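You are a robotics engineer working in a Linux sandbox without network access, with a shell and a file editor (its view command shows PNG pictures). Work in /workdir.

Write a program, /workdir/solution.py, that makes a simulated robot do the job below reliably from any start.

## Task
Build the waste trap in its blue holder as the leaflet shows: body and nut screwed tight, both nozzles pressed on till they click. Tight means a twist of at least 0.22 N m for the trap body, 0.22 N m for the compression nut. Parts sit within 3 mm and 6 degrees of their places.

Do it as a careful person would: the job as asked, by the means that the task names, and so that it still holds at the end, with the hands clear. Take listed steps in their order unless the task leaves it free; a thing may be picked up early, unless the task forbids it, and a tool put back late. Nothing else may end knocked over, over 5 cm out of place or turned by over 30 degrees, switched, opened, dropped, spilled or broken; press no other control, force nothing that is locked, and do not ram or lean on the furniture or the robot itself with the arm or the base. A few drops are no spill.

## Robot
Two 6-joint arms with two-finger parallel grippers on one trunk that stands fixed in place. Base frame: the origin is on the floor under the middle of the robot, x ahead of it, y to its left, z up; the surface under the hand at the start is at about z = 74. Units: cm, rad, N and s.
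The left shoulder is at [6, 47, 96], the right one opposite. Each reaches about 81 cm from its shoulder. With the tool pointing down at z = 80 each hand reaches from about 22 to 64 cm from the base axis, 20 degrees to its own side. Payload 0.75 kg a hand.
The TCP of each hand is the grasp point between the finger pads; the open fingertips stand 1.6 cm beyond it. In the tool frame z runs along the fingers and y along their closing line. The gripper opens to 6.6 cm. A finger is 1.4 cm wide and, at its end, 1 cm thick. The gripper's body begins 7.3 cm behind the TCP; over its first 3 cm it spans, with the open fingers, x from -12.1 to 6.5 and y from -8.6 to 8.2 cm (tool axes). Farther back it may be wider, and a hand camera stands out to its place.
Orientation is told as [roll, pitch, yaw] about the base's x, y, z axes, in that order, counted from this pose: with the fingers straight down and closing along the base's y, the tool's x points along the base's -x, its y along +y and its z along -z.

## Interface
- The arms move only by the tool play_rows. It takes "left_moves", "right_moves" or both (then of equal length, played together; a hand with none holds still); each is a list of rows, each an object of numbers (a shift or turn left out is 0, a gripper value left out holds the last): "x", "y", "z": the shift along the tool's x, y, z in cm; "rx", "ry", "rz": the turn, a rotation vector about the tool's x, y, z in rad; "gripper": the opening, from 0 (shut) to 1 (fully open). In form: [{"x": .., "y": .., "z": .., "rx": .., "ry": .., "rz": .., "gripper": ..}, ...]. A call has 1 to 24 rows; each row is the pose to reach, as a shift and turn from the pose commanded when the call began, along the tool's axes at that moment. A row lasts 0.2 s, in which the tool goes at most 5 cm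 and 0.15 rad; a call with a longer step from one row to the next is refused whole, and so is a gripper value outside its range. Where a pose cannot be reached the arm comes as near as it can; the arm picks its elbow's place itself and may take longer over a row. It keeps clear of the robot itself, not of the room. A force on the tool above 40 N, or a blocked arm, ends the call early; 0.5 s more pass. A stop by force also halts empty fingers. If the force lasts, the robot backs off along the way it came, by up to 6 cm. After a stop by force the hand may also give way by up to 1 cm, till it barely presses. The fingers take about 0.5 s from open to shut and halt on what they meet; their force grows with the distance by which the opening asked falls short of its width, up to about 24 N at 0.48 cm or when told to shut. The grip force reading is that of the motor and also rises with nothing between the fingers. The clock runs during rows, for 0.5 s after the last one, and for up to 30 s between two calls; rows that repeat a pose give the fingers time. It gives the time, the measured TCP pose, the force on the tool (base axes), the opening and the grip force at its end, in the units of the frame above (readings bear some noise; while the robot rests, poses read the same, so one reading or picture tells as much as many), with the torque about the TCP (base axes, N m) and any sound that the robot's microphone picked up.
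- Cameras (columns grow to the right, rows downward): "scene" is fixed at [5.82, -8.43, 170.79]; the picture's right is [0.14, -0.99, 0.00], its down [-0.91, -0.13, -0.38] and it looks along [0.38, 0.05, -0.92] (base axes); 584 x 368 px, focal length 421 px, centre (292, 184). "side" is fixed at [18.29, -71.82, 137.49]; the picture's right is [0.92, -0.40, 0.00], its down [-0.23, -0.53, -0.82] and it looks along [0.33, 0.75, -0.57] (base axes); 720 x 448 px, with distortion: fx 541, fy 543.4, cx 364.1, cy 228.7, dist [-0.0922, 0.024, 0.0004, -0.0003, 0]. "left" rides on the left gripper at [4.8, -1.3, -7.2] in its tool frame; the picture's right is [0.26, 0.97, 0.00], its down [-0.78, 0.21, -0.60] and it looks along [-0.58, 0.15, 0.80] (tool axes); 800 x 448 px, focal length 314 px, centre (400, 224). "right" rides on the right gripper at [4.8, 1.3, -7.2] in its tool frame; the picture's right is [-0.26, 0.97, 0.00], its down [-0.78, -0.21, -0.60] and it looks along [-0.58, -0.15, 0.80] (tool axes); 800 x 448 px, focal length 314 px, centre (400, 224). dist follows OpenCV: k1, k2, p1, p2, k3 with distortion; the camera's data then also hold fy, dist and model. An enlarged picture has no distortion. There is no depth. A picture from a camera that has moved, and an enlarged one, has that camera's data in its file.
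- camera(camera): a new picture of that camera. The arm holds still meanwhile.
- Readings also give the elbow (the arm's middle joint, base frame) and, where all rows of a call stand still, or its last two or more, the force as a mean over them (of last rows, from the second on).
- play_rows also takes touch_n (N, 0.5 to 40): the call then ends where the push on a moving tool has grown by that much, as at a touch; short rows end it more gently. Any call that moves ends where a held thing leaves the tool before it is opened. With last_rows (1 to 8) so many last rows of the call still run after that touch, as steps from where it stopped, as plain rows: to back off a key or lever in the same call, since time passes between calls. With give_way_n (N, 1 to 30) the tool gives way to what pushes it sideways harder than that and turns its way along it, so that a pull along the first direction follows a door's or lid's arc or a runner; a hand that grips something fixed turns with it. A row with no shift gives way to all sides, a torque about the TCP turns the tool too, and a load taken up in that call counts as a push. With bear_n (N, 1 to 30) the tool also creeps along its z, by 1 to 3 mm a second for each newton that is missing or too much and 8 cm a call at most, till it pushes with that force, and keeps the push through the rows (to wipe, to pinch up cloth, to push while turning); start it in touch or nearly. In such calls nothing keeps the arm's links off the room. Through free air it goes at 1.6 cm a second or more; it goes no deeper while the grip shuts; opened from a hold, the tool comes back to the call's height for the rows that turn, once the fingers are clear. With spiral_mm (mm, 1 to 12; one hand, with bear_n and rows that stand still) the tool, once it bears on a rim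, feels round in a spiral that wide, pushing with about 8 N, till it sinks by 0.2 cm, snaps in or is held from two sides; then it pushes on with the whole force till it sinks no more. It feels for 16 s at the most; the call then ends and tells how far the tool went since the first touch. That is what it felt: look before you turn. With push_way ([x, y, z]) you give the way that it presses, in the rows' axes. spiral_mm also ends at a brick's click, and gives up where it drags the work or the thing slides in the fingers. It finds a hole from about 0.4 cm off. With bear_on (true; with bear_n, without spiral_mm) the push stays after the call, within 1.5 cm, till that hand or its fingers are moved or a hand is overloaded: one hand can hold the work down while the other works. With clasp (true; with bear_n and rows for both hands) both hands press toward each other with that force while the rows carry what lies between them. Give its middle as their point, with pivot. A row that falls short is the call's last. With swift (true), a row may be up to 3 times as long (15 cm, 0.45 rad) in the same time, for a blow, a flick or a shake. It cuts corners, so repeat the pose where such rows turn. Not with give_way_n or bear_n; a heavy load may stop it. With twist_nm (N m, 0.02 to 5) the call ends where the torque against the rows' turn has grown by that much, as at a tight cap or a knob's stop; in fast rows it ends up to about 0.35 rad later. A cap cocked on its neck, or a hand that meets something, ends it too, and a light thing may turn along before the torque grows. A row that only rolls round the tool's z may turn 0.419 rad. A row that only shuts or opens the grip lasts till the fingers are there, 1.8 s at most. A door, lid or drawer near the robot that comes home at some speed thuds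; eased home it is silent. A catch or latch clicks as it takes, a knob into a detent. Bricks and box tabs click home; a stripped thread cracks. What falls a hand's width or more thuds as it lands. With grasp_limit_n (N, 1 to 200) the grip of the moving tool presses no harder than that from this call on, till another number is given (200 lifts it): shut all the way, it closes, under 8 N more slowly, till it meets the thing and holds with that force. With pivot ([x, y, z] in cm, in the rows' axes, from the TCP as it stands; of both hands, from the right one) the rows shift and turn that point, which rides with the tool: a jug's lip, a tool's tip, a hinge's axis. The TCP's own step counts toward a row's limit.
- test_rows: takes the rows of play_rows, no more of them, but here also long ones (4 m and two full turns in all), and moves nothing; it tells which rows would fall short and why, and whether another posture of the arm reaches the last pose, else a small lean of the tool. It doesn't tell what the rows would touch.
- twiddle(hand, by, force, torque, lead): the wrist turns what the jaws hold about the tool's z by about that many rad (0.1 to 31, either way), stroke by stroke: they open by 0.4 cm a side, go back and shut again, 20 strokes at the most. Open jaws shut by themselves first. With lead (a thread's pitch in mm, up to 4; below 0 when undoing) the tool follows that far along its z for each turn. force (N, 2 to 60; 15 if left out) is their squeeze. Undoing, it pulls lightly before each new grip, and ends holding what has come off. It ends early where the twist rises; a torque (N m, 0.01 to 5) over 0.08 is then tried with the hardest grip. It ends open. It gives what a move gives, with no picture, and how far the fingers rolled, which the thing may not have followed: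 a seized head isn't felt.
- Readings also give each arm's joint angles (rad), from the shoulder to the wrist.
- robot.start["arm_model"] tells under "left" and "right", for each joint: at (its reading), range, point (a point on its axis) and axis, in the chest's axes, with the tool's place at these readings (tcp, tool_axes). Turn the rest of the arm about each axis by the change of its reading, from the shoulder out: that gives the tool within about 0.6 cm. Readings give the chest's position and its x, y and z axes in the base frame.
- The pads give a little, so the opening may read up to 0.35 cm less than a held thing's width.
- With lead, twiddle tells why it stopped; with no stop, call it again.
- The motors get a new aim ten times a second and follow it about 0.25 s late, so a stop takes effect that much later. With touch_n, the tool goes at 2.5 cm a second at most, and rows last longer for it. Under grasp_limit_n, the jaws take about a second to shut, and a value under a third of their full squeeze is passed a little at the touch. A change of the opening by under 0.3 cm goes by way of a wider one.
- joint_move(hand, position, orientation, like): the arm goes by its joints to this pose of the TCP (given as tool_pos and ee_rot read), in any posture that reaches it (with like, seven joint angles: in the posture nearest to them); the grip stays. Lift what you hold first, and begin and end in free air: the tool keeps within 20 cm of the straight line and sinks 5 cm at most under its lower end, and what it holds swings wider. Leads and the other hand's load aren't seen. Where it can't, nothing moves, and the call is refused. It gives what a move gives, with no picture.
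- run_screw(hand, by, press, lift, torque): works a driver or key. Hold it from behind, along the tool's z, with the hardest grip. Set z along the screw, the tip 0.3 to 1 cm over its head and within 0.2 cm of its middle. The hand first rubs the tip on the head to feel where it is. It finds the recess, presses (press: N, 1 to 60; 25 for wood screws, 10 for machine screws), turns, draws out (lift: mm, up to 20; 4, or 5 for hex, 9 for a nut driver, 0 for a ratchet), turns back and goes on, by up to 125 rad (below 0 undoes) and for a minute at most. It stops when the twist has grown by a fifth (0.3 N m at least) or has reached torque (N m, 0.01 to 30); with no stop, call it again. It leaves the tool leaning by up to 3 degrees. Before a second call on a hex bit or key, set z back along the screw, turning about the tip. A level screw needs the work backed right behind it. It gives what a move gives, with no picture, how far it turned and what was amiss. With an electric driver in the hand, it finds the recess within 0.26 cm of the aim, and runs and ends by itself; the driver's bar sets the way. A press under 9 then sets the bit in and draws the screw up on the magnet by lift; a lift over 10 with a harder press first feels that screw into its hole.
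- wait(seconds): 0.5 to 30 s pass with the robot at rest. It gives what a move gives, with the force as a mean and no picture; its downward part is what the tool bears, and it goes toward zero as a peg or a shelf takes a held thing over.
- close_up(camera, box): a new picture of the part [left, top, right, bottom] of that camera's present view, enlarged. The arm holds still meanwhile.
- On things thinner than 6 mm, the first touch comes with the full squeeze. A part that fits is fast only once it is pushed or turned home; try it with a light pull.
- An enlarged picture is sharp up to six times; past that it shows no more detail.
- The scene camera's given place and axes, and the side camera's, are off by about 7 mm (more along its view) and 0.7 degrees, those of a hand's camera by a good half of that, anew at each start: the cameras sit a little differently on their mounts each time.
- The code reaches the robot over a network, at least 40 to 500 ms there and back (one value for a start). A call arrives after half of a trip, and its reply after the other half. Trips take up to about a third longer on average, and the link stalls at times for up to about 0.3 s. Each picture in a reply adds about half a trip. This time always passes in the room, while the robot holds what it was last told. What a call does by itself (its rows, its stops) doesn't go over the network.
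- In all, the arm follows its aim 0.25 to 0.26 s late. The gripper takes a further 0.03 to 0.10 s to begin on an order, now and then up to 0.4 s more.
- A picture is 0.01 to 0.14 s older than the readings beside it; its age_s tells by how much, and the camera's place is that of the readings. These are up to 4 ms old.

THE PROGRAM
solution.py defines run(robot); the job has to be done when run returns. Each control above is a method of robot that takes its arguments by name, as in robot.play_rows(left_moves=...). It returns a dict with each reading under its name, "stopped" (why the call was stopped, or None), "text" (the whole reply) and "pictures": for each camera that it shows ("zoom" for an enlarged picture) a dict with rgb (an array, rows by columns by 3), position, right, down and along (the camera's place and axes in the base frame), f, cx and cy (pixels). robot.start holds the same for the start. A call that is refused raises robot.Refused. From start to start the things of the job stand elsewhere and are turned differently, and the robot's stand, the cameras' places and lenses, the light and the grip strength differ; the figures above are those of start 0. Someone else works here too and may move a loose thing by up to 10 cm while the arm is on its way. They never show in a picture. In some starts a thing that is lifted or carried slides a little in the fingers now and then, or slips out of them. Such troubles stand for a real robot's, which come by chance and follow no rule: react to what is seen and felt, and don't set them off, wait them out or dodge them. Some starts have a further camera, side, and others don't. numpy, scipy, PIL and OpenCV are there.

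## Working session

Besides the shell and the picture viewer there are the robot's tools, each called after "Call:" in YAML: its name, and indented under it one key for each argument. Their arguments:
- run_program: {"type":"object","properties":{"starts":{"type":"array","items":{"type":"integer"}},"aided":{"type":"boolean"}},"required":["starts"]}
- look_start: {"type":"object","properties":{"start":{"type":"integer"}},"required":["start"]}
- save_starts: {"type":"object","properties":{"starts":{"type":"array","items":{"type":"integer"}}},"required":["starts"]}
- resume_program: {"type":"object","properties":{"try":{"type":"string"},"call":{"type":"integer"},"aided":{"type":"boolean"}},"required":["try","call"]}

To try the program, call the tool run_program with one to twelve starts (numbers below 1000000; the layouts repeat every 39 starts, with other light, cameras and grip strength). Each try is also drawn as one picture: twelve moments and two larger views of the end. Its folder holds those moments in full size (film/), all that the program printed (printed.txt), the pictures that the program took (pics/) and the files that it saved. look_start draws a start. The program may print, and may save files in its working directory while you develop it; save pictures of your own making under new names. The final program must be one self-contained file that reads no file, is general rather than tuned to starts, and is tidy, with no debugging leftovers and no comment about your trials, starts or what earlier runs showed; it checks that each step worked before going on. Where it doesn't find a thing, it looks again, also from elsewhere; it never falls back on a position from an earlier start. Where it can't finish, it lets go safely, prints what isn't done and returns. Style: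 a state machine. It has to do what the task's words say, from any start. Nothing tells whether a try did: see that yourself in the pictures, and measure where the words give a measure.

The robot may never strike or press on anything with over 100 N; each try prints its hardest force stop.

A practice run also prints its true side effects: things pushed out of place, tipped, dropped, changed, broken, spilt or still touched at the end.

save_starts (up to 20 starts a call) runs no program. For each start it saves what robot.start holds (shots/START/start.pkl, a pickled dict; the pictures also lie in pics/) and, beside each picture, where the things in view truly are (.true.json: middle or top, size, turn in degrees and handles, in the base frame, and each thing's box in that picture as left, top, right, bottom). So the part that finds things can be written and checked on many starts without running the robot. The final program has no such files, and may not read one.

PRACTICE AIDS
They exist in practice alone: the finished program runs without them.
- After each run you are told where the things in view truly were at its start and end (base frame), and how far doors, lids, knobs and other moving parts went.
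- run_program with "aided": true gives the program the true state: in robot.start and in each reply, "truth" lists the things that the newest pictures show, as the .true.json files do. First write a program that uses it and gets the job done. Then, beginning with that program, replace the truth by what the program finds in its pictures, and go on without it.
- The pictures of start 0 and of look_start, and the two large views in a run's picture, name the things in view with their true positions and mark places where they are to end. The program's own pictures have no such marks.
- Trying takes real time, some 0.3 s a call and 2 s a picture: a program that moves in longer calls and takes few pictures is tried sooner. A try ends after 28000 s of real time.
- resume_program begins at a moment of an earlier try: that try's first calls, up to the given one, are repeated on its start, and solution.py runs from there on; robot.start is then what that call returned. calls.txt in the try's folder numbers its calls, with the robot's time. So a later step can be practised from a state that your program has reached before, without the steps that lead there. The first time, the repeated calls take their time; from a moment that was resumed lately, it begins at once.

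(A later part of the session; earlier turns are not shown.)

```bash
cd /workdir/dev; cat pa_job.py
```

```text
# ---------------------------------------------------------------- the job

SEEN, PATIENCE = 0.2, 10


class Job:
    """The state machine. Each state does its piece of work, checks it, and returns the next state."""

    def __init__(self, robot):
        self.robot = robot
        self.arms = [Arm(robot, side) for side in ("left", "right")]
        self.room = Room(robot, self.arms)
        self.steps, self.setbacks, self.detours, self.fastened, self.squared = list(STEPS), 0, 0, False, 0
        self.way, self.part, self.arm = Transfer(0.0), None, None

    def run(self, state):
        while state is not None:
            try:
                state = state()
            except (Trouble, self.robot.Refused) as trouble:
                self.setback(trouble)
                state = self.recover if self.setbacks < PATIENCE + 4 else self.report

    def setback(self, reason):
        """Counts a setback, and shuns the way that has led to it."""
        print(f"Setback: {reason}")
        self.setbacks += 1
        if self.way.arm:
            self.way.arm.shunned += self.way.ends

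    # -------- where things are

    @property
    def step(self):
        return self.steps[0]

    @property
    def base(self):
        return self.room.named(self.step.base)[0]

    def place(self, height, yaw):
        """The pose of the present step's part with its foot at that height on its base."""
        return self.base.T @ pose((self.step.aside, 0, height), rot_z(yaw - heading(self.base.T)))

    def seating(self, part):
        """A part's pose, counted from the base's foot on the axis of the present step's seat."""
        return pose((-self.step.aside, 0, 0)) @ inverse(self.base.T) @ part.T

    def height(self):
        return self.seating(self.part)[2, 3]

    def entered(self, part):
        """Whether a part is at least in the mouth of the present step's seat."""
        T = self.seating(part)
        return (part.name == self.step.name and np.linalg.norm(T[:2, 3]) < 0.8 and lean(T) < 0.35
                and self.step.seat - 0.6 < T[2, 3] < self.step.entry + 0.15)

    def needs_screwing(self):
        return self.step.fastening == "thread" and not self.fastened

    def home(self):
        """Whether the part sits as deep and as straight as pushing it can bring it."""
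        if self.step.fastening == "click":
            return self.fastened
        deep = self.step.rest if self.needs_screwing() else self.step.seat
        return self.entered(self.part) and self.height() < deep + 0.25 and lean(self.seating(self.part)) < 0.1

    def skew(self, step, part):
        """By how much a part is turned from the nearest of a step's yaws."""
        return min(wrap(heading(part.T) - heading(self.room.holder.T) - np.array(step.yaws)), key=abs)

    def aim(self, height):
        """The tool pose that holds the part over its seat, with its foot at that height on its base."""
        return self.place(height, heading(self.way.goal)) @ inverse(self.part.local)

    def nearest_arm(self, point):
        return min(self.arms, key=lambda arm: np.linalg.norm(point - arm.linkage.shoulder))

    # -------- planning

    def planner(self, thing, others=None):
        return Planner(self.arms, self.room.holder, thing, self.room.obstacles(thing) if others is None else others)

    def put_aside(self, thing, *shunned):
        return best_of(self.planner(thing).stagings(self.nearest_arm(self.base.middle).linkage.shoulder, *shunned))

    def make_room(self):
        """The transfer that takes a part away which the body's outlet would hit, or the grown trap box in."""
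        room, levels = self.room, {"holder": 0.0}
        swept = [Thing("body", self.place(self.step.seat, yaw)) for yaw in TURNS]
        grown = room.obstacles(*room.spare())
        for step in STEPS:
            for thing in room.loose(step.name) if step.name != "body" else ():
                if (distance := np.linalg.norm(thing.middle - self.base.middle)) < 20:
                    may_lean = thing.name in RINGS and not thing.sure and distance < 14
                    later = self.planner(thing, grown).picks[0][0] - may_lean if gap(thing, swept) > 0.8 else -np.inf
                    if later < -1.0 and (way := self.put_aside(thing)).score > later + 0.4:
                        return way
            levels[step.name] = levels[step.base] + step.seat
            grown.append(Thing(step.name, room.holder.T @ pose(R=rot_z(ACROSS)) @ pose((step.aside, 0, levels[step.name]))))
        return None

    def unblock(self, thing, goals, shoulder):
        """The transfer that takes a part away which is in the way of the hand at a thing."""
        room = self.room
        free = self.planner(thing, room.obstacles(*room.spare())).plan(goals, shoulder)
        blockers = [other for other in room.spare() if free.arm and other is not thing and
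                    pick_ease(free.arm, thing, free.hold, [other]) < pick_ease(free.arm, thing, free.hold, []) - 1]
        way = best_of(self.put_aside(other, thing.middle) for other in blockers)
        way.score = min(way.score, free.score) - DETOUR
        return way

    def plan(self):
        """Finds the next transfer: the part to its seat, or first it or another one to a free spot."""
        step, things, turn = self.step, self.room.loose(self.step.name), heading(self.room.holder.T)
        goals = [(0.0, self.place(step.rest, turn + yaw)) for yaw in step.yaws]
        shoulder, may_detour = self.nearest_arm(goals[0][1][:3, 3]).linkage.shoulder, self.detours < 6
        if entered := [thing for thing in things if self.entered(thing)]:
            skew = self.skew(step, entered[0]) if step.name in ("bottom", "pipe") else 0.0
            way = self.planner(entered[0]).direct([(0.0, self.place(step.rest, heading(entered[0].T) - skew))])
        elif not (way := step.name == "body" and may_detour and self.make_room()):
            planners = [self.planner(thing) for thing in things]
            way = best_of(planner.direct(goals) for planner in planners)
            if way.score < AWKWARD and may_detour:
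                way = best_of(planner.plan(goals, shoulder) for planner in planners)
            if way.score < AWKWARD - DETOUR and may_detour:
                way = best_of([way] + [self.unblock(thing, goals, shoulder) for thing in things])
        if not np.isfinite(way.score):
            raise Trouble(f"there is no way to grip the {step.name}")
        self.way, self.part, self.arm = way, way.thing, way.arm

    # -------- pieces of work that several states share

    def travel(self, arm, T=None):
        """Takes a hand to a pose, or home, clear of everything. The other hand goes home first."""
        for mover in sorted(self.arms, key=lambda other: other is arm):
            q = mover.joints(T) if mover is arm and T is not None else mover.home
            if q is None or not mover.linkage.allows(q):
                raise Trouble("a place is out of reach")
            if np.abs(q - mover.q).max() > (0.1 if q is mover.home else 0.0):
                stops = route(mover, q, self.room.obstacles(mover.held))
                if stops is None:
                    raise Trouble("there is no clear way")
                mover.sweep(*stops)

    def sight(self, *doubt):
        """Looks at the resting part, and tells whether it is as known. If not, notes what the picture shows."""
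        part, room = self.part, self.room
        part.doubt(*doubt)
        view = room.look(self.arm, part)
        merit = room.pin(view, part)
        if merit < 0.35 or not part.sure and not self.entered(part):
            reach = 2 if merit > SEEN else 13
            others = [thing for thing in room.in_sight() if thing is not part]
            score, found = find(view, part.name, part.middle[:2] - reach, part.middle[:2] + reach, room.without(part))
            if score > FOUND and agreement(view, found, others + [found]) > merit + 0.08:
                room.things[room.things.index(part)], found.sure = found, True
                return False
        if merit < SEEN:
            room.things.remove(part)
        part.sure = True
        return merit >= SEEN

    def regard(self, with_seat):
        """Looks at the part, and maybe at what it is built on. Gives the part's agreement with the picture."""
        room, bottom = self.room, self.room.named("bottom")[:1]
        stack = [thing for thing in bottom + [self.base] if with_seat and thing.built]
        for thing in stack:
            thing.doubt(*((0.1, 0.01, 0.006) if thing in bottom else (0.03, 0.01, 0.004)), 0.05)
        view = room.look(self.arm, self.part, *stack)
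        if stack and self.base.name == "pipe":
            room.pin(view, self.base)
        return room.pin(view, self.part)

    def feel(self, with_seat=False):
        """Looks how the part sits in the fingers."""
        self.part.loosen(self.arm.tool.T @ pose(PINCH), [0.15, 0.05, 0.15, 0.01, 0.04, 0.04])
        if self.regard(with_seat) < 0.15:
            raise Trouble(f"the {self.part.name} doesn't show between the fingers")

    def grip(self, width):
        """Shuts the fingers on the part, which centres and squares it between the pads."""
        arm, part = self.arm, self.part
        arm.stay(0.0)
        if abs(arm.opening + 0.1 - width) > 0.35:
            raise Trouble(f"the fingers haven't got the {part.name} as they should")
        part.hang(arm.tool)
        arm.held, arm.held_width = part, width
        axis = part.local[:3, 2]
        middle = carry(part.local, UP * carry(inverse(part.local), PINCH))
        square = swing(axis, axis * [1, 0, 1])
        part.local = pose(middle * [1, 0, 1] - square @ middle, square) @ part.local

    def let_go(self, parent=None):
        """Takes the push off and opens the fingers a little."""
        arm = self.arm
        arm.play([arm.q], touching=True)
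        self.part.hang(parent)
        arm.held = None
        arm.stay(min(arm.held_width + 0.8, OPEN))

    def over_tips(self, T):
        """How far the part's top stands above the fingertips at the tool pose T."""
        return carry(self.part.T, self.part.solid.corners)[:, 2].max() - carry(T, 1.6 * UP)[2]

    def withdraw(self):
        """Takes the fingers off the part. The robot halts a move once as the part leaves them."""
        arm = self.arm
        clear = shifted(arm.tool.T, (self.over_tips(arm.tool.T) + 2.5) * away(arm.tool.T))
        try:
            arm.move(clear, 0.7)
        except Trouble:
            arm.move(clear, 0.7)
        arm.stay(OPEN)

    def lift(self):
        """Raises the held part a little, and right out of its seat."""
        rise = self.step.entry + 2.0 - self.height() if self.entered(self.part) else 2.0
        self.arm.move(shifted(self.arm.tool.T, rise * UP), 0.6)

    # -------- the states

    def survey(self):
        """Finds the things with the scene camera, and ties both hands to them."""
        room = self.room
        for arm in self.arms:
            arm.sweep(arm.home)
        room.holder, room.things = None, []
        view = room.overview()
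        room.revise(view)
        for arm in self.arms:
            side = np.sign(arm.linkage.shoulder[1])
            aside = side * (24 - 4 * (self.setbacks % 3)) - room.holder.T[1, 3] / 2
            arm.sweep(arm.joints(self.lookout(arm, aside)))
        room.calibrate(view)
        return self.choose

    def lookout(self, arm, aside):
        point = self.room.holder.T[:3, 3] + (-12, aside, 28)
        return pose(point, hand_axes(arm.linkage.bearing(point), 0.33))

    def search(self):
        """Looks over the bench anew; for a part that is still missing, also with the hands' cameras."""
        room = self.room
        self.travel(self.arms[0])
        room.revise(room.overview())
        for aside in (20, 4, -4, -20):
            if not room.loose(self.step.name):
                arm = self.arms[aside < 0]
                self.travel(arm, self.lookout(arm, aside))
                room.search(room.look(arm), self.step.name)
        if not room.loose(self.step.name):
            raise Trouble(f"the {self.step.name} is nowhere to be seen")
        return self.choose

    def choose(self):
        """Decides what to take next, and how."""
        if not self.steps or self.setbacks >= PATIENCE:
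            return self.finish
        if not (things := self.room.loose(self.step.name)):
            return self.search
        if self.step.name == "bottom":
            self.study(things[0])
        self.plan()
        return self.fetch

    def study(self, bottom):
        """Finds from the side how the hexagon under the trap bottom is turned."""
        room, arm = self.room, self.nearest_arm(bottom.middle)
        for turn in (0, 0.5, -0.5, 1.0, -1.0):
            R = hand_axes(arm.linkage.bearing(bottom.middle) + turn, 0.55)
            T = pose(bottom.middle - 10 * R[:, 2], R)
            if lean(bottom.T) < 0.3 and ease(arm, shifted(T, -2 * UP), OPEN, room.obstacles(), 4 * UP) > -0.8:
                self.travel(arm, T)
                bottom.doubt(0.5, 0.05, 0.02, 0.01)
                view = room.look(arm, bottom)
                bottom.local = bottom.local @ pose(R=rot_z(hexagon_turn(view, bottom, room.in_sight())))
                return

    def fetch(self):
        """Comes down on the part, looking twice on the way, and lifts it."""
        arm, part, hold = self.arm, self.part, self.way.hold
        others, back = self.room.obstacles(part), away(part.T @ hold.T)
        planned, turn = pick_ease(arm, part, hold, others), 0.02 if part.name == "bottom" else 0.1
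        if ease(arm, shifted(part.T @ hold.T, 5 * back), OPEN, others, 0 * UP) < -1.0:
            arm.stay(hold.wide)
        self.travel(arm, shifted(part.T @ hold.T, 5 * back))
        if not self.sight(0.5, 0.05, 0.05, turn) or pick_ease(arm, part, hold, others) < planned - 0.7:
            return self.rethink
        arm.move(shifted(part.T @ hold.T, (self.over_tips(part.T @ hold.T) + 1) * back), 1.0, opening=hold.wide)
        if not self.sight(0.2, 0.03, 0.03, turn / 2):
            return self.rethink
        if self.step is not PIPE and self.entered(part) and self.home():
            self.withdraw()
            return self.advance
        arm.move(part.T @ hold.T, 0.5)
        arm.settle(part.T @ hold.T, PINCH, 0.12, 0.12, 4)
        if np.linalg.norm(arm.miss(part.T @ hold.T, PINCH)) > 0.5:
            raise Trouble(f"the fingers don't get round the {part.name}")
        self.grip(hold.width)
        if self.entered(part):
            arm.move(self.aim(self.height()), 0.3, touching=True)
            return self.insert
        arm.move(shifted(arm.tool.T, 2.8 * UP), 0.7)
        self.feel()
        return self.set_down if self.way.detour else self.hover

    def rethink(self):
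        """Plans anew, since the part isn't quite as it was thought to be."""
        self.setbacks += 0.5
        return self.choose

    def set_down(self):
        """Puts the part on a free spot of the table."""
        arm, part = self.arm, self.part
        self.detours += 1
        self.travel(arm, shifted(self.way.goal, 3 * UP) @ inverse(part.local))
        self.feel()
        arm.move(shifted(self.way.goal, 0.6 * UP) @ inverse(part.local), 0.7)
        for depth in (0.15, 0.3, 0.45, 0.6):
            arm.move(shifted(self.way.goal, -depth * UP) @ inverse(part.local), 0.25, touching=True)
            if part.T[2, 3] < self.way.goal[2, 3] + 0.08:
                break
        self.let_go()
        self.withdraw()
        part.local = settled(part.name, part.T)
        self.sight(0.3, 0.05, 0.03, 0.1)
        return self.choose

    def hover(self):
        """Brings the part over its seat, and measures both in one picture."""
        arm, entry = self.arm, self.step.entry
        self.travel(arm, self.aim(entry + 2.0))
        self.feel(True)
        arm.move(self.aim(entry + 1.1), 0.6)
        self.feel(True)
        arm.settle(self.aim(entry + 1.0), self.part.local[:3, 3], 0.08, 0.4, 3)
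        return self.insert

    def insert(self):
        """Works the part down to its rest stroke by stroke, with a growing wobble where it sticks."""
        arm, step, stalls = self.arm, self.step, 0
        arm.clicked, arm.trim = False, np.zeros(6)
        while (height := self.height()) > step.rest + 0.12 and not (step.fastening == "click" and arm.clicked):
            if stalls == (2 if height < min(step.rest + 0.35, step.caught) else 5):
                return self.stuck
            depth = min(step.stride, height - step.rest + 0.35) + 0.25 * stalls if height < step.caught else 0.5 + 0.1 * stalls
            arm.stroke(self.aim(height - depth), stalls)
            stalls = stalls + 1 if self.height() > height - 0.1 else 0
        return self.press if step.fastening == "click" else self.release

    def stuck(self):
        """Looks at a part that goes no deeper. From a rim it is lifted, and now and then gripped anew."""
        self.feel(True)
        on_rim = self.height() > self.step.entry - 0.2 and np.linalg.norm(self.seating(self.part)[:2, 3]) > 0.2
        if self.height() < self.step.caught and not on_rim:
            return self.press if self.step.fastening == "click" else self.release
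        self.lift()
        self.setback(f"the {self.part.name} doesn't go in")
        return self.hover if self.setbacks % 3 < 2 and self.setbacks < PATIENCE else self.recover

    def press(self):
        """Presses harder and harder till the part clicks."""
        for depth in np.arange(0.7, 3.0, 0.3):
            if not self.arm.clicked:
                self.arm.stroke(self.aim(self.height() - depth))
        return self.release

    def release(self):
        """Lets go of the part on its seat."""
        self.let_go(self.base)
        self.withdraw()
        self.fastened = self.fastened or self.step.fastening == "click" and self.arm.clicked
        return self.check

    def check(self):
        """Looks whether the part sits as it should. If not, it is taken in hand again."""
        step, part = self.step, self.part
        height = step.seat if self.fastened else np.clip(part.local[2, 3], step.seat, step.entry)
        part.local = pose((step.aside, 0, height), rot_z(heading(part.local)))
        part.doubt(0.1, 0.3, 0.02, 0.1)
        if self.regard(True) < SEEN and not self.fastened:
            self.room.things.remove(part)
            raise Trouble(f"the {part.name} isn't at its place")
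        if not self.home():
            self.fastened = False
            self.setback(f"the {part.name} isn't home yet")
            return self.choose
        return self.advance

    def advance(self):
        """Goes on from a part that is in. A pipe that the work has turned is squared before the next step."""
        self.part.hang(self.base)
        if self.needs_screwing():
            return self.screw
        self.part.built = True
        self.steps.pop(0)
        self.setbacks, self.detours, self.fastened = 0, 0, False
        for arm in self.arms:
            arm.shunned.clear()
        for pipe in self.room.named("pipe"):
            if pipe.built and self.squared < 5 and abs(self.skew(PIPE, pipe)) > (0.12 if self.steps[1:] else 0.035):
                pipe.built, self.squared = False, self.squared + 1
                self.steps.insert(0, PIPE)
        return self.choose

    def coaxial(self, roll, rise=0.0):
        """The tool pose that grips the part along its axis with the last joint at that angle."""
        T = self.part.T @ pose(UP * (GRIPS[self.part.name][1] + 1.6 + rise), DOWN)
        if (q := self.arm.joints(T)) is None:
            raise Trouble("the thread is out of reach")
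        return self.arm.true(np.r_[q[:5], roll])

    def wind(self, angle, rate):
        """Turns the last joint clockwise and follows the thread down. Tells whether the twist rose."""
        arm, count = self.arm, int(abs(angle) / rate) + 1
        change = arm.joints(shifted(arm.tool.T, -UP * THREAD_PITCH * angle / (2 * np.pi))) - arm.q
        change[5] = -arm.linkage.sense * angle
        commands = [arm.q + arm.lead + change * k / count for k in range(1, count + 1)]
        return not arm.command(commands, twist_nm=0.12 if angle > 0 else 1.0) or arm.torque > 0.2

    def tighten(self):
        """Adds torque in small steps, and tells whether it has come up to tight."""
        arm = self.arm
        for _ in range(8):
            if arm.torque < TIGHT:
                arm.command([arm.q + arm.lead - arm.linkage.sense * 0.018 * np.eye(6)[5]] * 2)
        return arm.torque >= TIGHT

    def screw(self):
        """Turns the part down its thread stroke by stroke, slowly near the end, till it is tight."""
        step, part = self.step, self.part
        arm = self.arm = self.nearest_arm(part.middle)
        sense, turned = -arm.linkage.sense, 0.0
        self.travel(arm, self.coaxial(-2.6 * sense, self.over_tips(self.coaxial(0)) + 0.7))
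        for _ in range(7):
            part.doubt(0.05, 0.15, 0.01, 0.2)
            self.room.look(arm, part)
            left = (self.height() - step.seat) / THREAD_PITCH * 2 * np.pi
            brisk = max(min(left, THREAD_ANGLE - turned) - 1.5, left - 4)
            arm.settle(self.coaxial(-2.6 * sense), (0, 0, 0), 0.1, 0.2, 4)
            self.grip(GRIPS[part.name][0])
            arm.move(shifted(arm.tool.T, -0.3 * UP), touching=True)
            while (done := sense * arm.q[5] + 2.6) < 5.1:
                pace = (min(brisk - done, 4.5), 0.2) if brisk - done > 0.5 else (0.8, 0.035)
                if self.wind(min(pace[0], 5.4 - done), pace[1]) and self.tighten():
                    if left - done < 9:
                        self.fastened = True
                        return self.release
                    self.wind(-sense * arm.q[5] - 2.8, 0.1)
                    raise Trouble(f"the {part.name} binds on its thread")
            turned += done
            self.let_go(self.base)
            arm.stay(OPEN)
            part.local = pose(UP * part.local[2, 3], rot_z(heading(part.local)))
            arm.move(self.coaxial(arm.q[5], 0.8), 0.5)
            arm.sweep(np.r_[arm.q[:5], -2.6 * sense])
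        raise Trouble(f"the {part.name} doesn't get tight")

    def recover(self):
        """Frees the hand after a setback."""
        arm, room = self.arm, self.room
        if arm is None:
            return self.survey if self.setbacks < PATIENCE else self.report
        if arm.held and arm.opening < 0.5 * arm.held_width:
            arm.held.hang(None)
            if not self.entered(arm.held):
                room.things.remove(arm.held)
            arm.held = None
        if arm.held and self.entered(arm.held) and self.height() < self.step.caught:
            return self.release
        if arm.held:
            self.lift()
            planner = Planner(self.arms, room.holder, arm.held, room.obstacles(arm.held), [(0.0, arm, self.way.hold)])
            self.way = best_of(planner.stagings(arm.linkage.shoulder))
            return self.set_down if self.way.arm else self.report
        arm.stay(min(arm.opening + 1.5, OPEN))
        arm.move(shifted(arm.tool.T, 4 * away(arm.tool.T)), 0.8)
        arm.stay(OPEN)
        return self.search if self.setbacks < PATIENCE else self.finish

    def finish(self):
        self.travel(self.arms[0])
        return self.report

    def report(self):
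        print("Not done: " + ", ".join(step.name for step in self.steps) if self.steps else "The trap is built.")


def run(robot):
    job = Job(robot)
    job.run(job.survey)
```

```bash
cd /workdir/dev; cat p9_plan.py p8_room.py
```

```text
# ---------------------------------------------------------------- keeping clear, and choosing grasps

def lattice(x, y, z, gap):
    return np.array(list(itertools.product(*(np.linspace(a, b, int((b - a) / gap) + 2) for a, b in (x, y, z)))))


def finger_points():
    depths = np.r_[np.arange(1.6, -1, -0.4), np.arange(-1.5, -7.4, -0.8)]
    known = [-7.3, -4, -3, 0, 1.6]
    return np.array([(x, y, z) for z in depths
                     for x in np.linspace(np.interp(z, known, [-3.4, -2.3, -1.9, -0.8, -0.7]),
                                          np.interp(z, known, [3.3, 3.0, 1.8, 1.2, 0.9]), 3)
                     for y in np.interp(z, known, [0.7, 0.5, 0.4, 0, 0]) + np.array([0, np.interp(z, known, [1.8, 1.8, 1.8, 1.2, 1.0])])])


FINGER_POINTS = finger_points()
BODY_POINTS = np.vstack([lattice((-3.3, 2.6), (-8.6, 8.6), (-10.4, -7.2), 2.0),
                         lattice((-4, 3.5), (-4, 4), (-20, -10), 3.0),
                         lattice((-12.2, -3), (-2.8, 2.8), (-14, -7.3), 2.5),
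                         lattice((2.5, 6.6), (-2.8, 2.8), (-11, -6.8), 2.0)])


def hand_points(opening):
    """Points all over the gripper in the tool frame, and the room that each needs beyond the fingertips'."""
    finger = FINGER_POINTS + [0, opening / 2, 0]
    points = np.vstack([finger, finger * [1, -1, 1], BODY_POINTS])
    return points, np.clip(-0.1 * points[:, 2], 0, 0.8)


def clearance(points, needs, things, enough):
    """How far the points keep from the things beyond their needs, up to enough."""
    least = enough
    for thing in things:
        local = carry(inverse(thing.T), points)
        if (np.linalg.norm(local - thing.solid.middle, axis=1) - needs).min() > thing.solid.radius + enough:
            continue
        for piece, (middle, radius) in zip(thing.solid.pieces, thing.solid.balls):
            near = ((local - middle) ** 2).sum(axis=1) < (radius + needs + enough) ** 2
            if near.any():
                least = min(least, (piece.distance(local[near]) - needs[near]).min())
    return least


def arm_clearance(arm, q, things, enough):
    """How far the whole arm and its load keep from the things and the table at joint readings q."""
    T, (elbow, wrist, _) = arm.true(q), arm.linkage.chain(q)
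    points, needs = hand_points(arm.opening)
    load = carry(arm.held.local, arm.held.solid.corners) if arm.held else np.zeros((0, 3))
    points = np.vstack([carry(T, points), carry(T, load), np.linspace(elbow, wrist, 8)])
    needs = np.r_[needs, np.zeros(len(load)), np.full(8, 4.5)]
    return min(clearance(points, needs, things, enough), (points[:, 2] - needs).min() - TABLE)


def climb(arm, q, things):
    """Joint readings, each with its clearance, that lead from q up and into the open in short steps."""
    steps = [(q, arm_clearance(arm, q, things, 3.0))]
    for _ in range(9):
        (q, room), T = steps[-1], arm.true(steps[-1][0])
        inward = unit((arm.linkage.shoulder - T[:3, 3]) * [1, 1, 0])
        slants = [0 * UP, inward, 3 * inward, -inward, np.cross(UP, inward), np.cross(inward, UP)]
        options = [arm.joints(shifted(T, 3 * unit(UP + slant))) for slant in slants] + [q - 0.05 * np.eye(6)[1]]
        rated = [(via, arm_clearance(arm, via, things, 3.0)) for via in options
                 if via is not None and arm.linkage.allows(via) and np.abs(via - q).max() < 0.4]
        if not (rated := [option for option in rated if option[1] > min(room, 0.8) - 0.3]):
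            break
        steps.append(max(rated, key=lambda option: option[1] + 0.15 * arm.true(option[0])[2, 3]))
    return steps


def route(arm, goal, things):
    """Joint readings that lead to goal with as much room as may be, or None: up, across, and down."""
    up, down = climb(arm, arm.q, things), climb(arm, goal, things)
    for wanted in (2.5, 1.5, 0.8):
        for i, j in sorted(itertools.product(range(len(up)), range(len(down))), key=sum):
            (a, room_a), (b, room_b) = up[i], down[j]
            between = np.linspace(a, b, int(np.abs(b - a).max() / 0.05) + 3)[1:-1]
            if min(room_a, room_b) >= wanted and all(arm_clearance(arm, q, things, 3.0) >= wanted for q in between):
                return [q for q, _ in up[1:i + 1] + down[j::-1]]
    return None


# For each part: its width where it is gripped, how high above its foot the fingertips end, and the usual pitch.
GRIPS = {"bottom": (5.64, 2.5, 0.2), "catcher": (1.3, 3.95, 0.1), "seal": (5.76, -0.25, 0.1), "body": (4.4, 6.1, 0.0),
         "cone": (4.29, 0.28, 0.1), "nut": (5.28, 0.5, 0.0), "pipe": (4.2, 9.9, 0.0), "valve": (1.2, 1.85, 0.2),
         "nozzle": (2.08, 1.6, 0.1), "washer": (3.98, 0.55, 0.1)}
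# The width and the height at which a part is gripped from the side of its foot.
FOOT_GRIPS = {"bottom": (5.64, 3.0), "catcher": (3.94, 1.0), "body": (5.8, 0.8), "cone": (4.29, 0.6),
              "nut": (5.28, 0.9), "pipe": (3.2, 2.0), "valve": (1.6, 0.7), "nozzle": (3.24, 0.6), "washer": (3.98, 0.9)}
PINCH, CAMERA = np.array([0.1, 0.0, 1.0]), np.array([4.8, 0.0, -7.2])
# Scores of transfers: below AWKWARD other ways are weighed, and each detour costs DETOUR.
AWKWARD, HOPELESS, DETOUR = -1.8, -6.0, 0.7


class Hold:
    """A grip on a part: the tool's pose in the part's frame, pitched away from the part's axis.

    The fingers stop short of the usual depth by back, and open wider than the part by play.
    At a seat it costs more if the camera can't see the part's foot, or if the hand lies flat or must press aslant."""

    def __init__(self, name, yaw, pitch, back=0.0, play=1.6):
        self.name, self.yaw, self.pitch = name, yaw, pitch
        self.width, tips, usual = GRIPS[name]
        height = tips + 0.6 * np.cos(pitch) + 0.7 * abs(np.sin(pitch))
        if abs(pitch) > 1.7:
            self.width, height = FOOT_GRIPS.get(name, (self.width, height))
        R = hand_axes(yaw, pitch)
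        self.T = pose(height * UP - R @ (PINCH + back * UP), R)
        self.cost = min(abs(pitch - usual), 0.8) + back + 0.4 * (1.6 - play)
        foot = inverse(self.T)[:3, 3] - CAMERA
        self.seat_cost = (3 * max(0.2 + np.arctan2(foot[0], foot[2]), 0) + max(abs(pitch) - 0.8, 0)
                          + (name == "nozzle") * 1.5 * max(abs(pitch) - 0.25, 0))
        self.wide, self.loose = min(self.width + play, OPEN), min(self.width + 0.8, OPEN)

    def variants(self, step):
        return [Hold(self.name, self.yaw + 2 * step * i, self.pitch + step * j, back, play)
                for i in (-1, 0, 1) for j in (-1, 0, 1) for back in (0, 0.3) for play in (1.6, 0.7)]


def sides(thing):
    """The yaws of the grips that close level on a thing as it rests."""
    up = thing.T[2, :3]
    return TURNS if up[2] > 0.8 else TURNS[::2] if up[2] < -0.8 else np.arctan2(up[1], up[0]) + np.array([0, np.pi])


def holds(thing):
    if lean(thing.T) < FALLEN:
        pitches = (-0.2, 0, 0.1, 0.2, 0.35, 0.5, 0.7, 0.9) + (-0.45, 1.05, 1.2) * int(lean(thing.T) > 0.12)
        return [Hold(thing.name, yaw, pitch) for yaw in TURNS for pitch in pitches]
    return [Hold(thing.name, yaw, sign * pitch, back) for yaw in sides(thing) for sign in (1, -1)
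            for pitch in np.arange(0.05, 2.7, 0.1) if abs(pitch - lean(thing.T)) < 1.1 for back in (0, 0.35)]


def away(T):
    """The direction in which a hand leaves the pose T: between upward and backward."""
    return unit(UP - T[:3, 2])


def ease(arm, T, opening, things, rise):
    """From 0 down: how comfortably the hand comes to the pose T from where the shift rise puts it."""
    if T[2, 2] > -0.3 or abs(T[2, 1]) > 0.5:
        return -np.inf
    joints = []
    for shift in (0, rise, 2.5 * UP):
        joints.append(q := arm.joints(shifted(T, shift)))
        if q is None or not arm.linkage.allows(q, 0.04) or np.abs(q - joints[0]).max() > 0.8:
            return -np.inf
    points, needs = hand_points(opening)
    points = carry(T, points)
    if (over := (points[:, 2] - needs).min() - TABLE) < -0.4:
        return -np.inf
    swept = np.vstack([points + share * rise for share in (0, 0.4, 1)])
    room = min(clearance(swept, np.tile(needs, 3), things, 0.6), over + 0.45)
    strain = np.mean([max(0.8 - q[2], 0) + max(0.5 - q[4], 0) + 0.03 * q[5] ** 2 + 0.1 * q[3] ** 2 for q in joints])
    shunned = sum(np.exp(-np.sum((T - failed) ** 2)) for failed in arm.shunned)
    return 2 * (room - 0.6) + 6 * min(room - 0.1, 0) + 15 * min(over + 0.02, 0) - strain - shunned


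def pick_ease(arm, thing, hold, others):
    T = thing.T @ hold.T
    return ease(arm, T, hold.wide, others, 5 * away(T)) - hold.cost


def resting(name, point, R):
    """The pose of a part that rests on the table in the attitude R, with its middle over a point."""
    return dropped(name, pose(point - R @ (SHAPES[name].middle * UP), R))


def gap(thing, others):
    """How far a thing keeps from the others, up to 5 cm."""
    points = carry(thing.T, thing.solid.corners)
    return clearance(points, np.zeros(len(points)), others, 5.0)


class Transfer:
    """A way to take a thing to a goal pose with one hand. As a detour, it ends on the table."""

    def __init__(self, score, thing=None, arm=None, hold=None, goal=None, detour=False):
        self.score, self.thing, self.arm, self.hold, self.goal, self.detour = score, thing, arm, hold, goal, detour
        self.ends = [thing.T @ hold.T, goal @ hold.T] if arm else []


def best_of(ways):
    return max(ways, key=lambda way: way.score, default=Transfer(-np.inf))


class Planner:
    """Finds how to take one thing somewhere, among the others."""

    def __init__(self, arms, holder, thing, others, picks=None):
        self.arms, self.holder, self.thing, self.others = arms, holder, thing, others
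        self.picks = picks or self.rated((arm, hold) for hold in holds(thing) for arm in arms)
        for step in (0.065, 0.03):
            if picks is None and self.picks[0][0] < -1.0:
                finer = self.rated((arm, other) for _, arm, hold in self.picks[:6] for other in hold.variants(step))
                self.picks = sorted(self.picks + finer, key=lambda pick: -pick[0])

    def rated(self, grips):
        """The grips as (score, arm, hold), best first."""
        picks = [(pick_ease(arm, self.thing, hold, self.others), arm, hold) for arm, hold in grips]
        return sorted(picks, key=lambda pick: -pick[0])

    def direct(self, goals, detour=False):
        """The easiest transfer to one of the (cost, pose) goals."""
        best, known, rise = Transfer(-np.inf), {}, UP * (3.0 if detour else LIFT[self.thing.name] + 0.5)
        for score, arm, hold in self.picks:
            score -= 0 if detour else hold.seat_cost
            for cost, goal in goals:
                if score - cost > max(best.score, HOPELESS):
                    key = arm, ((goal @ hold.T).round(2) + 0.0).tobytes()
                    if key not in known:
                        known[key] = ease(arm, goal @ hold.T, hold.loose, self.others, rise)
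                    if score - cost + known[key] > max(best.score, HOPELESS):
                        best = Transfer(score - cost + known[key], self.thing, arm, hold, goal, detour)
        return best

    def spots(self, R, shoulder, shunned, count):
        """A few free (cost, point) places for the thing in the attitude R, handy for that shoulder."""
        rated, spots = [], []
        for point in carry(self.holder.T, spread_points((-9, -24), (12, 25), 2.0) - TABLE * UP):
            placed = Thing(self.thing.name, resting(self.thing.name, point, R))
            edge = carry(placed.T, placed.solid.corners)[:, 0].min() - self.holder.T[0, 3] + 13
            if (room := min(gap(placed, self.others), 2 * edge)) > 1.0:
                crowding = sum(max(17 - np.linalg.norm((point - place)[:2]), 0) for place in shunned)
                stretch = max(abs(np.linalg.norm((point - shoulder)[:2]) - 44) - 6, 0)
                rated.append((0.15 * max(4 - room, 0) + 0.15 * crowding + 0.04 * stretch, point))
        for cost, point in sorted(rated, key=lambda spot: spot[0]):
            if len(spots) < count and all(np.linalg.norm(point - other) > 9 for _, other in spots):
                spots.append((cost, point))
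        return spots

    def stagings(self, shoulder, *shunned):
        """Transfers to free spots, best first.

        A fallen thing is stood up, if need be a little askew to right itself, or laid down head first."""
        name, fallen, options = self.thing.name, lean(self.thing.T) > FALLEN, []
        shunned = (*shunned, self.holder.T[:3, 3])
        tilts = [(tilt, swing(self.thing.T[2, :3] * [1, 1, 0] * tilt + UP, UP))
                 for tilt in ((0, 0.12, 0.25) if fallen and name != "pipe" else (0,))]
        for cost, point in self.spots(np.eye(3), shoulder, shunned, 5):
            goals = [(cost + 2 * tilt, resting(name, point, rot_z(turn) @ R)) for tilt, R in tilts for turn in TURNS]
            options.append([(cost, T) for cost, T in goals if gap(Thing(name, T), self.others) > 1.0])
        for arm, turn in itertools.product(self.arms if fallen else (), (0, -0.6, 0.6)):
            R = rot_z(arm.linkage.bearing(self.holder.T[:3, 3]) + turn) @ rot_y(-np.pi / 2)
            options += [[(cost, resting(name, point, R @ rot_z(-yaw))) for yaw in sides(self.thing)]
                        for cost, point in self.spots(R @ rot_z(-sides(self.thing)[0]), arm.linkage.shoulder, shunned, 2)]
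        return sorted((way for goals in options if (way := self.direct(goals, True)).arm), key=lambda way: -way.score)

    def plan(self, goals, shoulder, detours=2):
        """The first transfer on the easiest way to one of the goals, scored by the hardest on that way."""
        best = self.direct(goals)
        if best.score < AWKWARD and detours and self.picks[0][0] - DETOUR > best.score:
            for way in self.stagings(shoulder)[:6]:
                if way.score - DETOUR > best.score + 0.3:
                    staged = Thing(self.thing.name, settled(self.thing.name, way.goal))
                    onward = Planner(self.arms, self.holder, staged, self.others).plan(goals, shoulder, detours - 1)
                    way.score = min(way.score, onward.score) - DETOUR
                    best = best_of([best, way])
        return best


def settled(name, T):
    """The pose in which a part comes to rest when it is let go on the table at T."""
    return resting(name, carry(T, SHAPES[name].middle * UP), rot_z(heading(T))) if lean(T) < FALLEN else T


# ---------------------------------------------------------------- what is known of the room

PARTS = ("pipe", "body", "bottom", "nut", "nozzle", "nozzle", "catcher", "seal", "cone", "washer", "valve", "valve")
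# Stretches of the table, counted from the holder, on which things are looked for.
STRETCH = {"board": ((11, -6), (23, 6)), "leaflet": ((24, -20), (40, 20))}
BENCH = ((-14, -40), (29, 40))
FOUND = 0.3


class Room:
    """The things on the bench, as the scene camera and the hands' cameras have shown them."""

    def __init__(self, robot, arms):
        self.robot, self.arms, self.things, self.holder = robot, arms, [], None
        self.scene, self.gains = Frame(camera_pose(robot.start["pictures"]["scene"])), np.ones(3)

    def named(self, name):
        return [thing for thing in self.things if thing.name == name]

    def without(self, *left_out):
        return [thing for thing in self.things if thing not in left_out]

    def loose(self, name=None):
        """The things, of that name or of any, that are neither fixed nor built in."""
        return [thing for thing in self.things
                if name in (None, thing.name) and not thing.built and thing.name not in ("holder", "mat")]

    def spare(self):
        """The parts that aren't built in yet."""
        return [thing for thing in self.loose() if thing.name in PARTS]

    def obstacles(self, *left_out):
        """What a hand must keep clear of, with the work of others on both sides of the mat."""
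        return self.without(*left_out, *self.named("mat")) + [Thing("neighbours", self.holder.T)]

    def in_sight(self):
        """Everything that a picture may show."""
        return self.things + [finger for arm in self.arms for finger in arm.fingers]

    def stretch(self, name):
        return self.holder.T[:2, 3] + np.array(STRETCH.get(name, BENCH))

    def overview(self):
        """A sharp view of the bench from the scene camera. The first one begins with finding the holder."""
        whole = self.robot.camera(camera="scene")["pictures"]["scene"]
        if self.holder is None:
            self.gains = mat_gains(whole, self.scene, spread_points((33, -14), (55, 18), 0.7))
            merit, holder = find(View(whole, self.scene, self.gains), "holder", (20, -30), (65, 30), [])
            if merit < FOUND:
                raise Trouble("the holder doesn't show")
            self.holder, self.things = holder, [holder, Thing("mat", np.eye(4), holder)]
        view = View(whole, self.scene)
        pixels = view.project(spread_points(*self.stretch("bench"), 2.0))
        pixels, size = pixels[view.holds(pixels, 0)], view.size / 3
        low, span = pixels.min(axis=0), np.ptp(pixels, axis=0)
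        corners = itertools.product(*(np.linspace(a, a + max(b - c, 0), int(b / c) + 1)
                                      for a, b, c in zip(low, span, size)))
        boxes = [np.r_[corner, corner + size].tolist() for corner in np.minimum(list(corners), view.size - size)
                 if ((pixels > corner) & (pixels < corner + size)).all(axis=1).sum() > 8]
        tiles = [self.robot.close_up(camera="scene", box=box)["pictures"]["zoom"] for box in boxes]
        view = View(mosaic(whole, tiles), self.scene, self.gains)
        view.expose(self.things)
        return view

    def search(self, view, name, stretch=None):
        """Adds the thing of that name to the room if the view shows it."""
        stretch = self.stretch(name) if stretch is None else stretch
        merit, thing = find(view, name, *stretch, self.things)
        if merit < 0.45 and name in ("pipe", "body", "bottom"):
            again = find(view, name, *stretch, self.without(*self.named("leaflet")), 14)
            merit, thing = max((merit, thing), again, key=lambda result: result[0])
        if merit < (FOUND if name in PARTS else 0.15):
            return None
        self.things.append(thing)
        return thing

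    def missing(self):
        wanted = ("board", "leaflet") + PARTS
        return [name for i, name in enumerate(wanted) if len(self.named(name)) <= wanted[:i].count(name)]

    def register(self, arm, view, shown):
        """Searches for the hand's pose in a view, again and again till the things bear one out. Gives its merit."""
        room, best = self.in_sight(), (-1.0, None)
        for seed in range(6):
            arm.doubt()
            spread = arm.tool.spread
            arm.tool.spread = spread * (1 + seed) ** 1.5
            align(view, shown, room, arm.tool, seed)
            fit([view], shown, room, frames=[arm.tool])
            merit = np.mean(sorted(agreement(view, thing, room) for thing in shown)[-4:])
            best = max(best, (merit, arm.tool.T), key=lambda result: result[0])
            if merit > 0.3:
                break
        arm.tool.local, arm.tool.spread = best[1], spread
        return best[0]

    def calibrate(self, overview):
        """Ties the scene camera, both hands and all things together. The hands must face the bench."""
        shown = self.without(*self.named("mat"))
        for thing in shown:
            thing.doubt(3.0, *((0.01, 0.001) if thing.name in FURNITURE else (0.05, 0.02)), 0.1)
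        self.scene.believe([0.7] * 3 + [0.012] * 3)
        fit([overview], shown, self.things, (5, 3))
        views = [overview]
        for arm in self.arms:
            picture = self.robot.camera(camera=arm.side)["pictures"][arm.side]
            mat = carry(self.holder.T, spread_points((-11, -23), (20, 23), 0.8) - TABLE * UP)
            arm.gains = mat_gains(picture, arm.camera, mat, shown + arm.fingers)
            views.append(View(picture, arm.camera, arm.gains))
            arm.find_fingers(views[-1])
            if self.register(arm, views[-1], shown) < 0.25:
                raise Trouble(f"the {arm.side} hand's picture doesn't match the bench")
            views[-1].expose(self.in_sight())
        fit(views, shown, self.in_sight(), (6, 4, 3))
        for arm in self.arms:
            arm.learn()
        self.scene.believe(None)
        self.holder.believe(None)
        return views

    def revise(self, view):
        """Looks in a view for the loose things that it doesn't bear out, and for those that are missing."""
        for thing in self.loose():
            if not thing.parent and agreement(view, thing, self.in_sight()) < 0.15:
                self.things.remove(thing)
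                if not self.search(view, thing.name):
                    self.things.append(thing)
        for name in self.missing():
            self.search(view, name)

    def look(self, arm, *loosened):
        """Takes a picture from a hand, and fits that hand and the things in view to it.

        The loosened things keep the doubt that they were given; the others hardly move."""
        view = arm.view()
        view.expose(self.in_sight())
        eye = view.camera.T
        shown = [thing for thing in self.without(*self.named("mat"))
                 if 0 < (thing.middle - eye[:3, 3]) @ eye[:3, 2] < 45]
        for thing in self.without(*loosened):
            thing.trust()
        arm.doubt()
        if np.abs(arm.q - arm.fitted_at).max() > 0.25:
            align(view, [thing for thing in shown if thing is not arm.held], self.in_sight(), arm.tool)
        fit([view], shown, self.in_sight())
        arm.learn()
        return view

    def pin(self, view, thing):
        """Tries four times the doubt on a thing just fitted to a view, and gives the better agreement."""
        room = self.in_sight()
        near = agreement(view, thing, room), 0.05, thing.local
        thing.spread = 16 * thing.spread
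        starts, results = guesses(view, [thing], room, thing), [near]
        align(view, [thing], room, thing)
        for thing.local in [thing.local] + starts:
            fit([view], [thing], room, (6, 4, 3), [thing])
            drift = thing.drift()
            results.append((agreement(view, thing, room), -0.003 * drift @ np.linalg.solve(thing.spread, drift), thing.local))
        merit, _, thing.local = max(results, key=lambda result: result[0] + result[1])
        return merit
```

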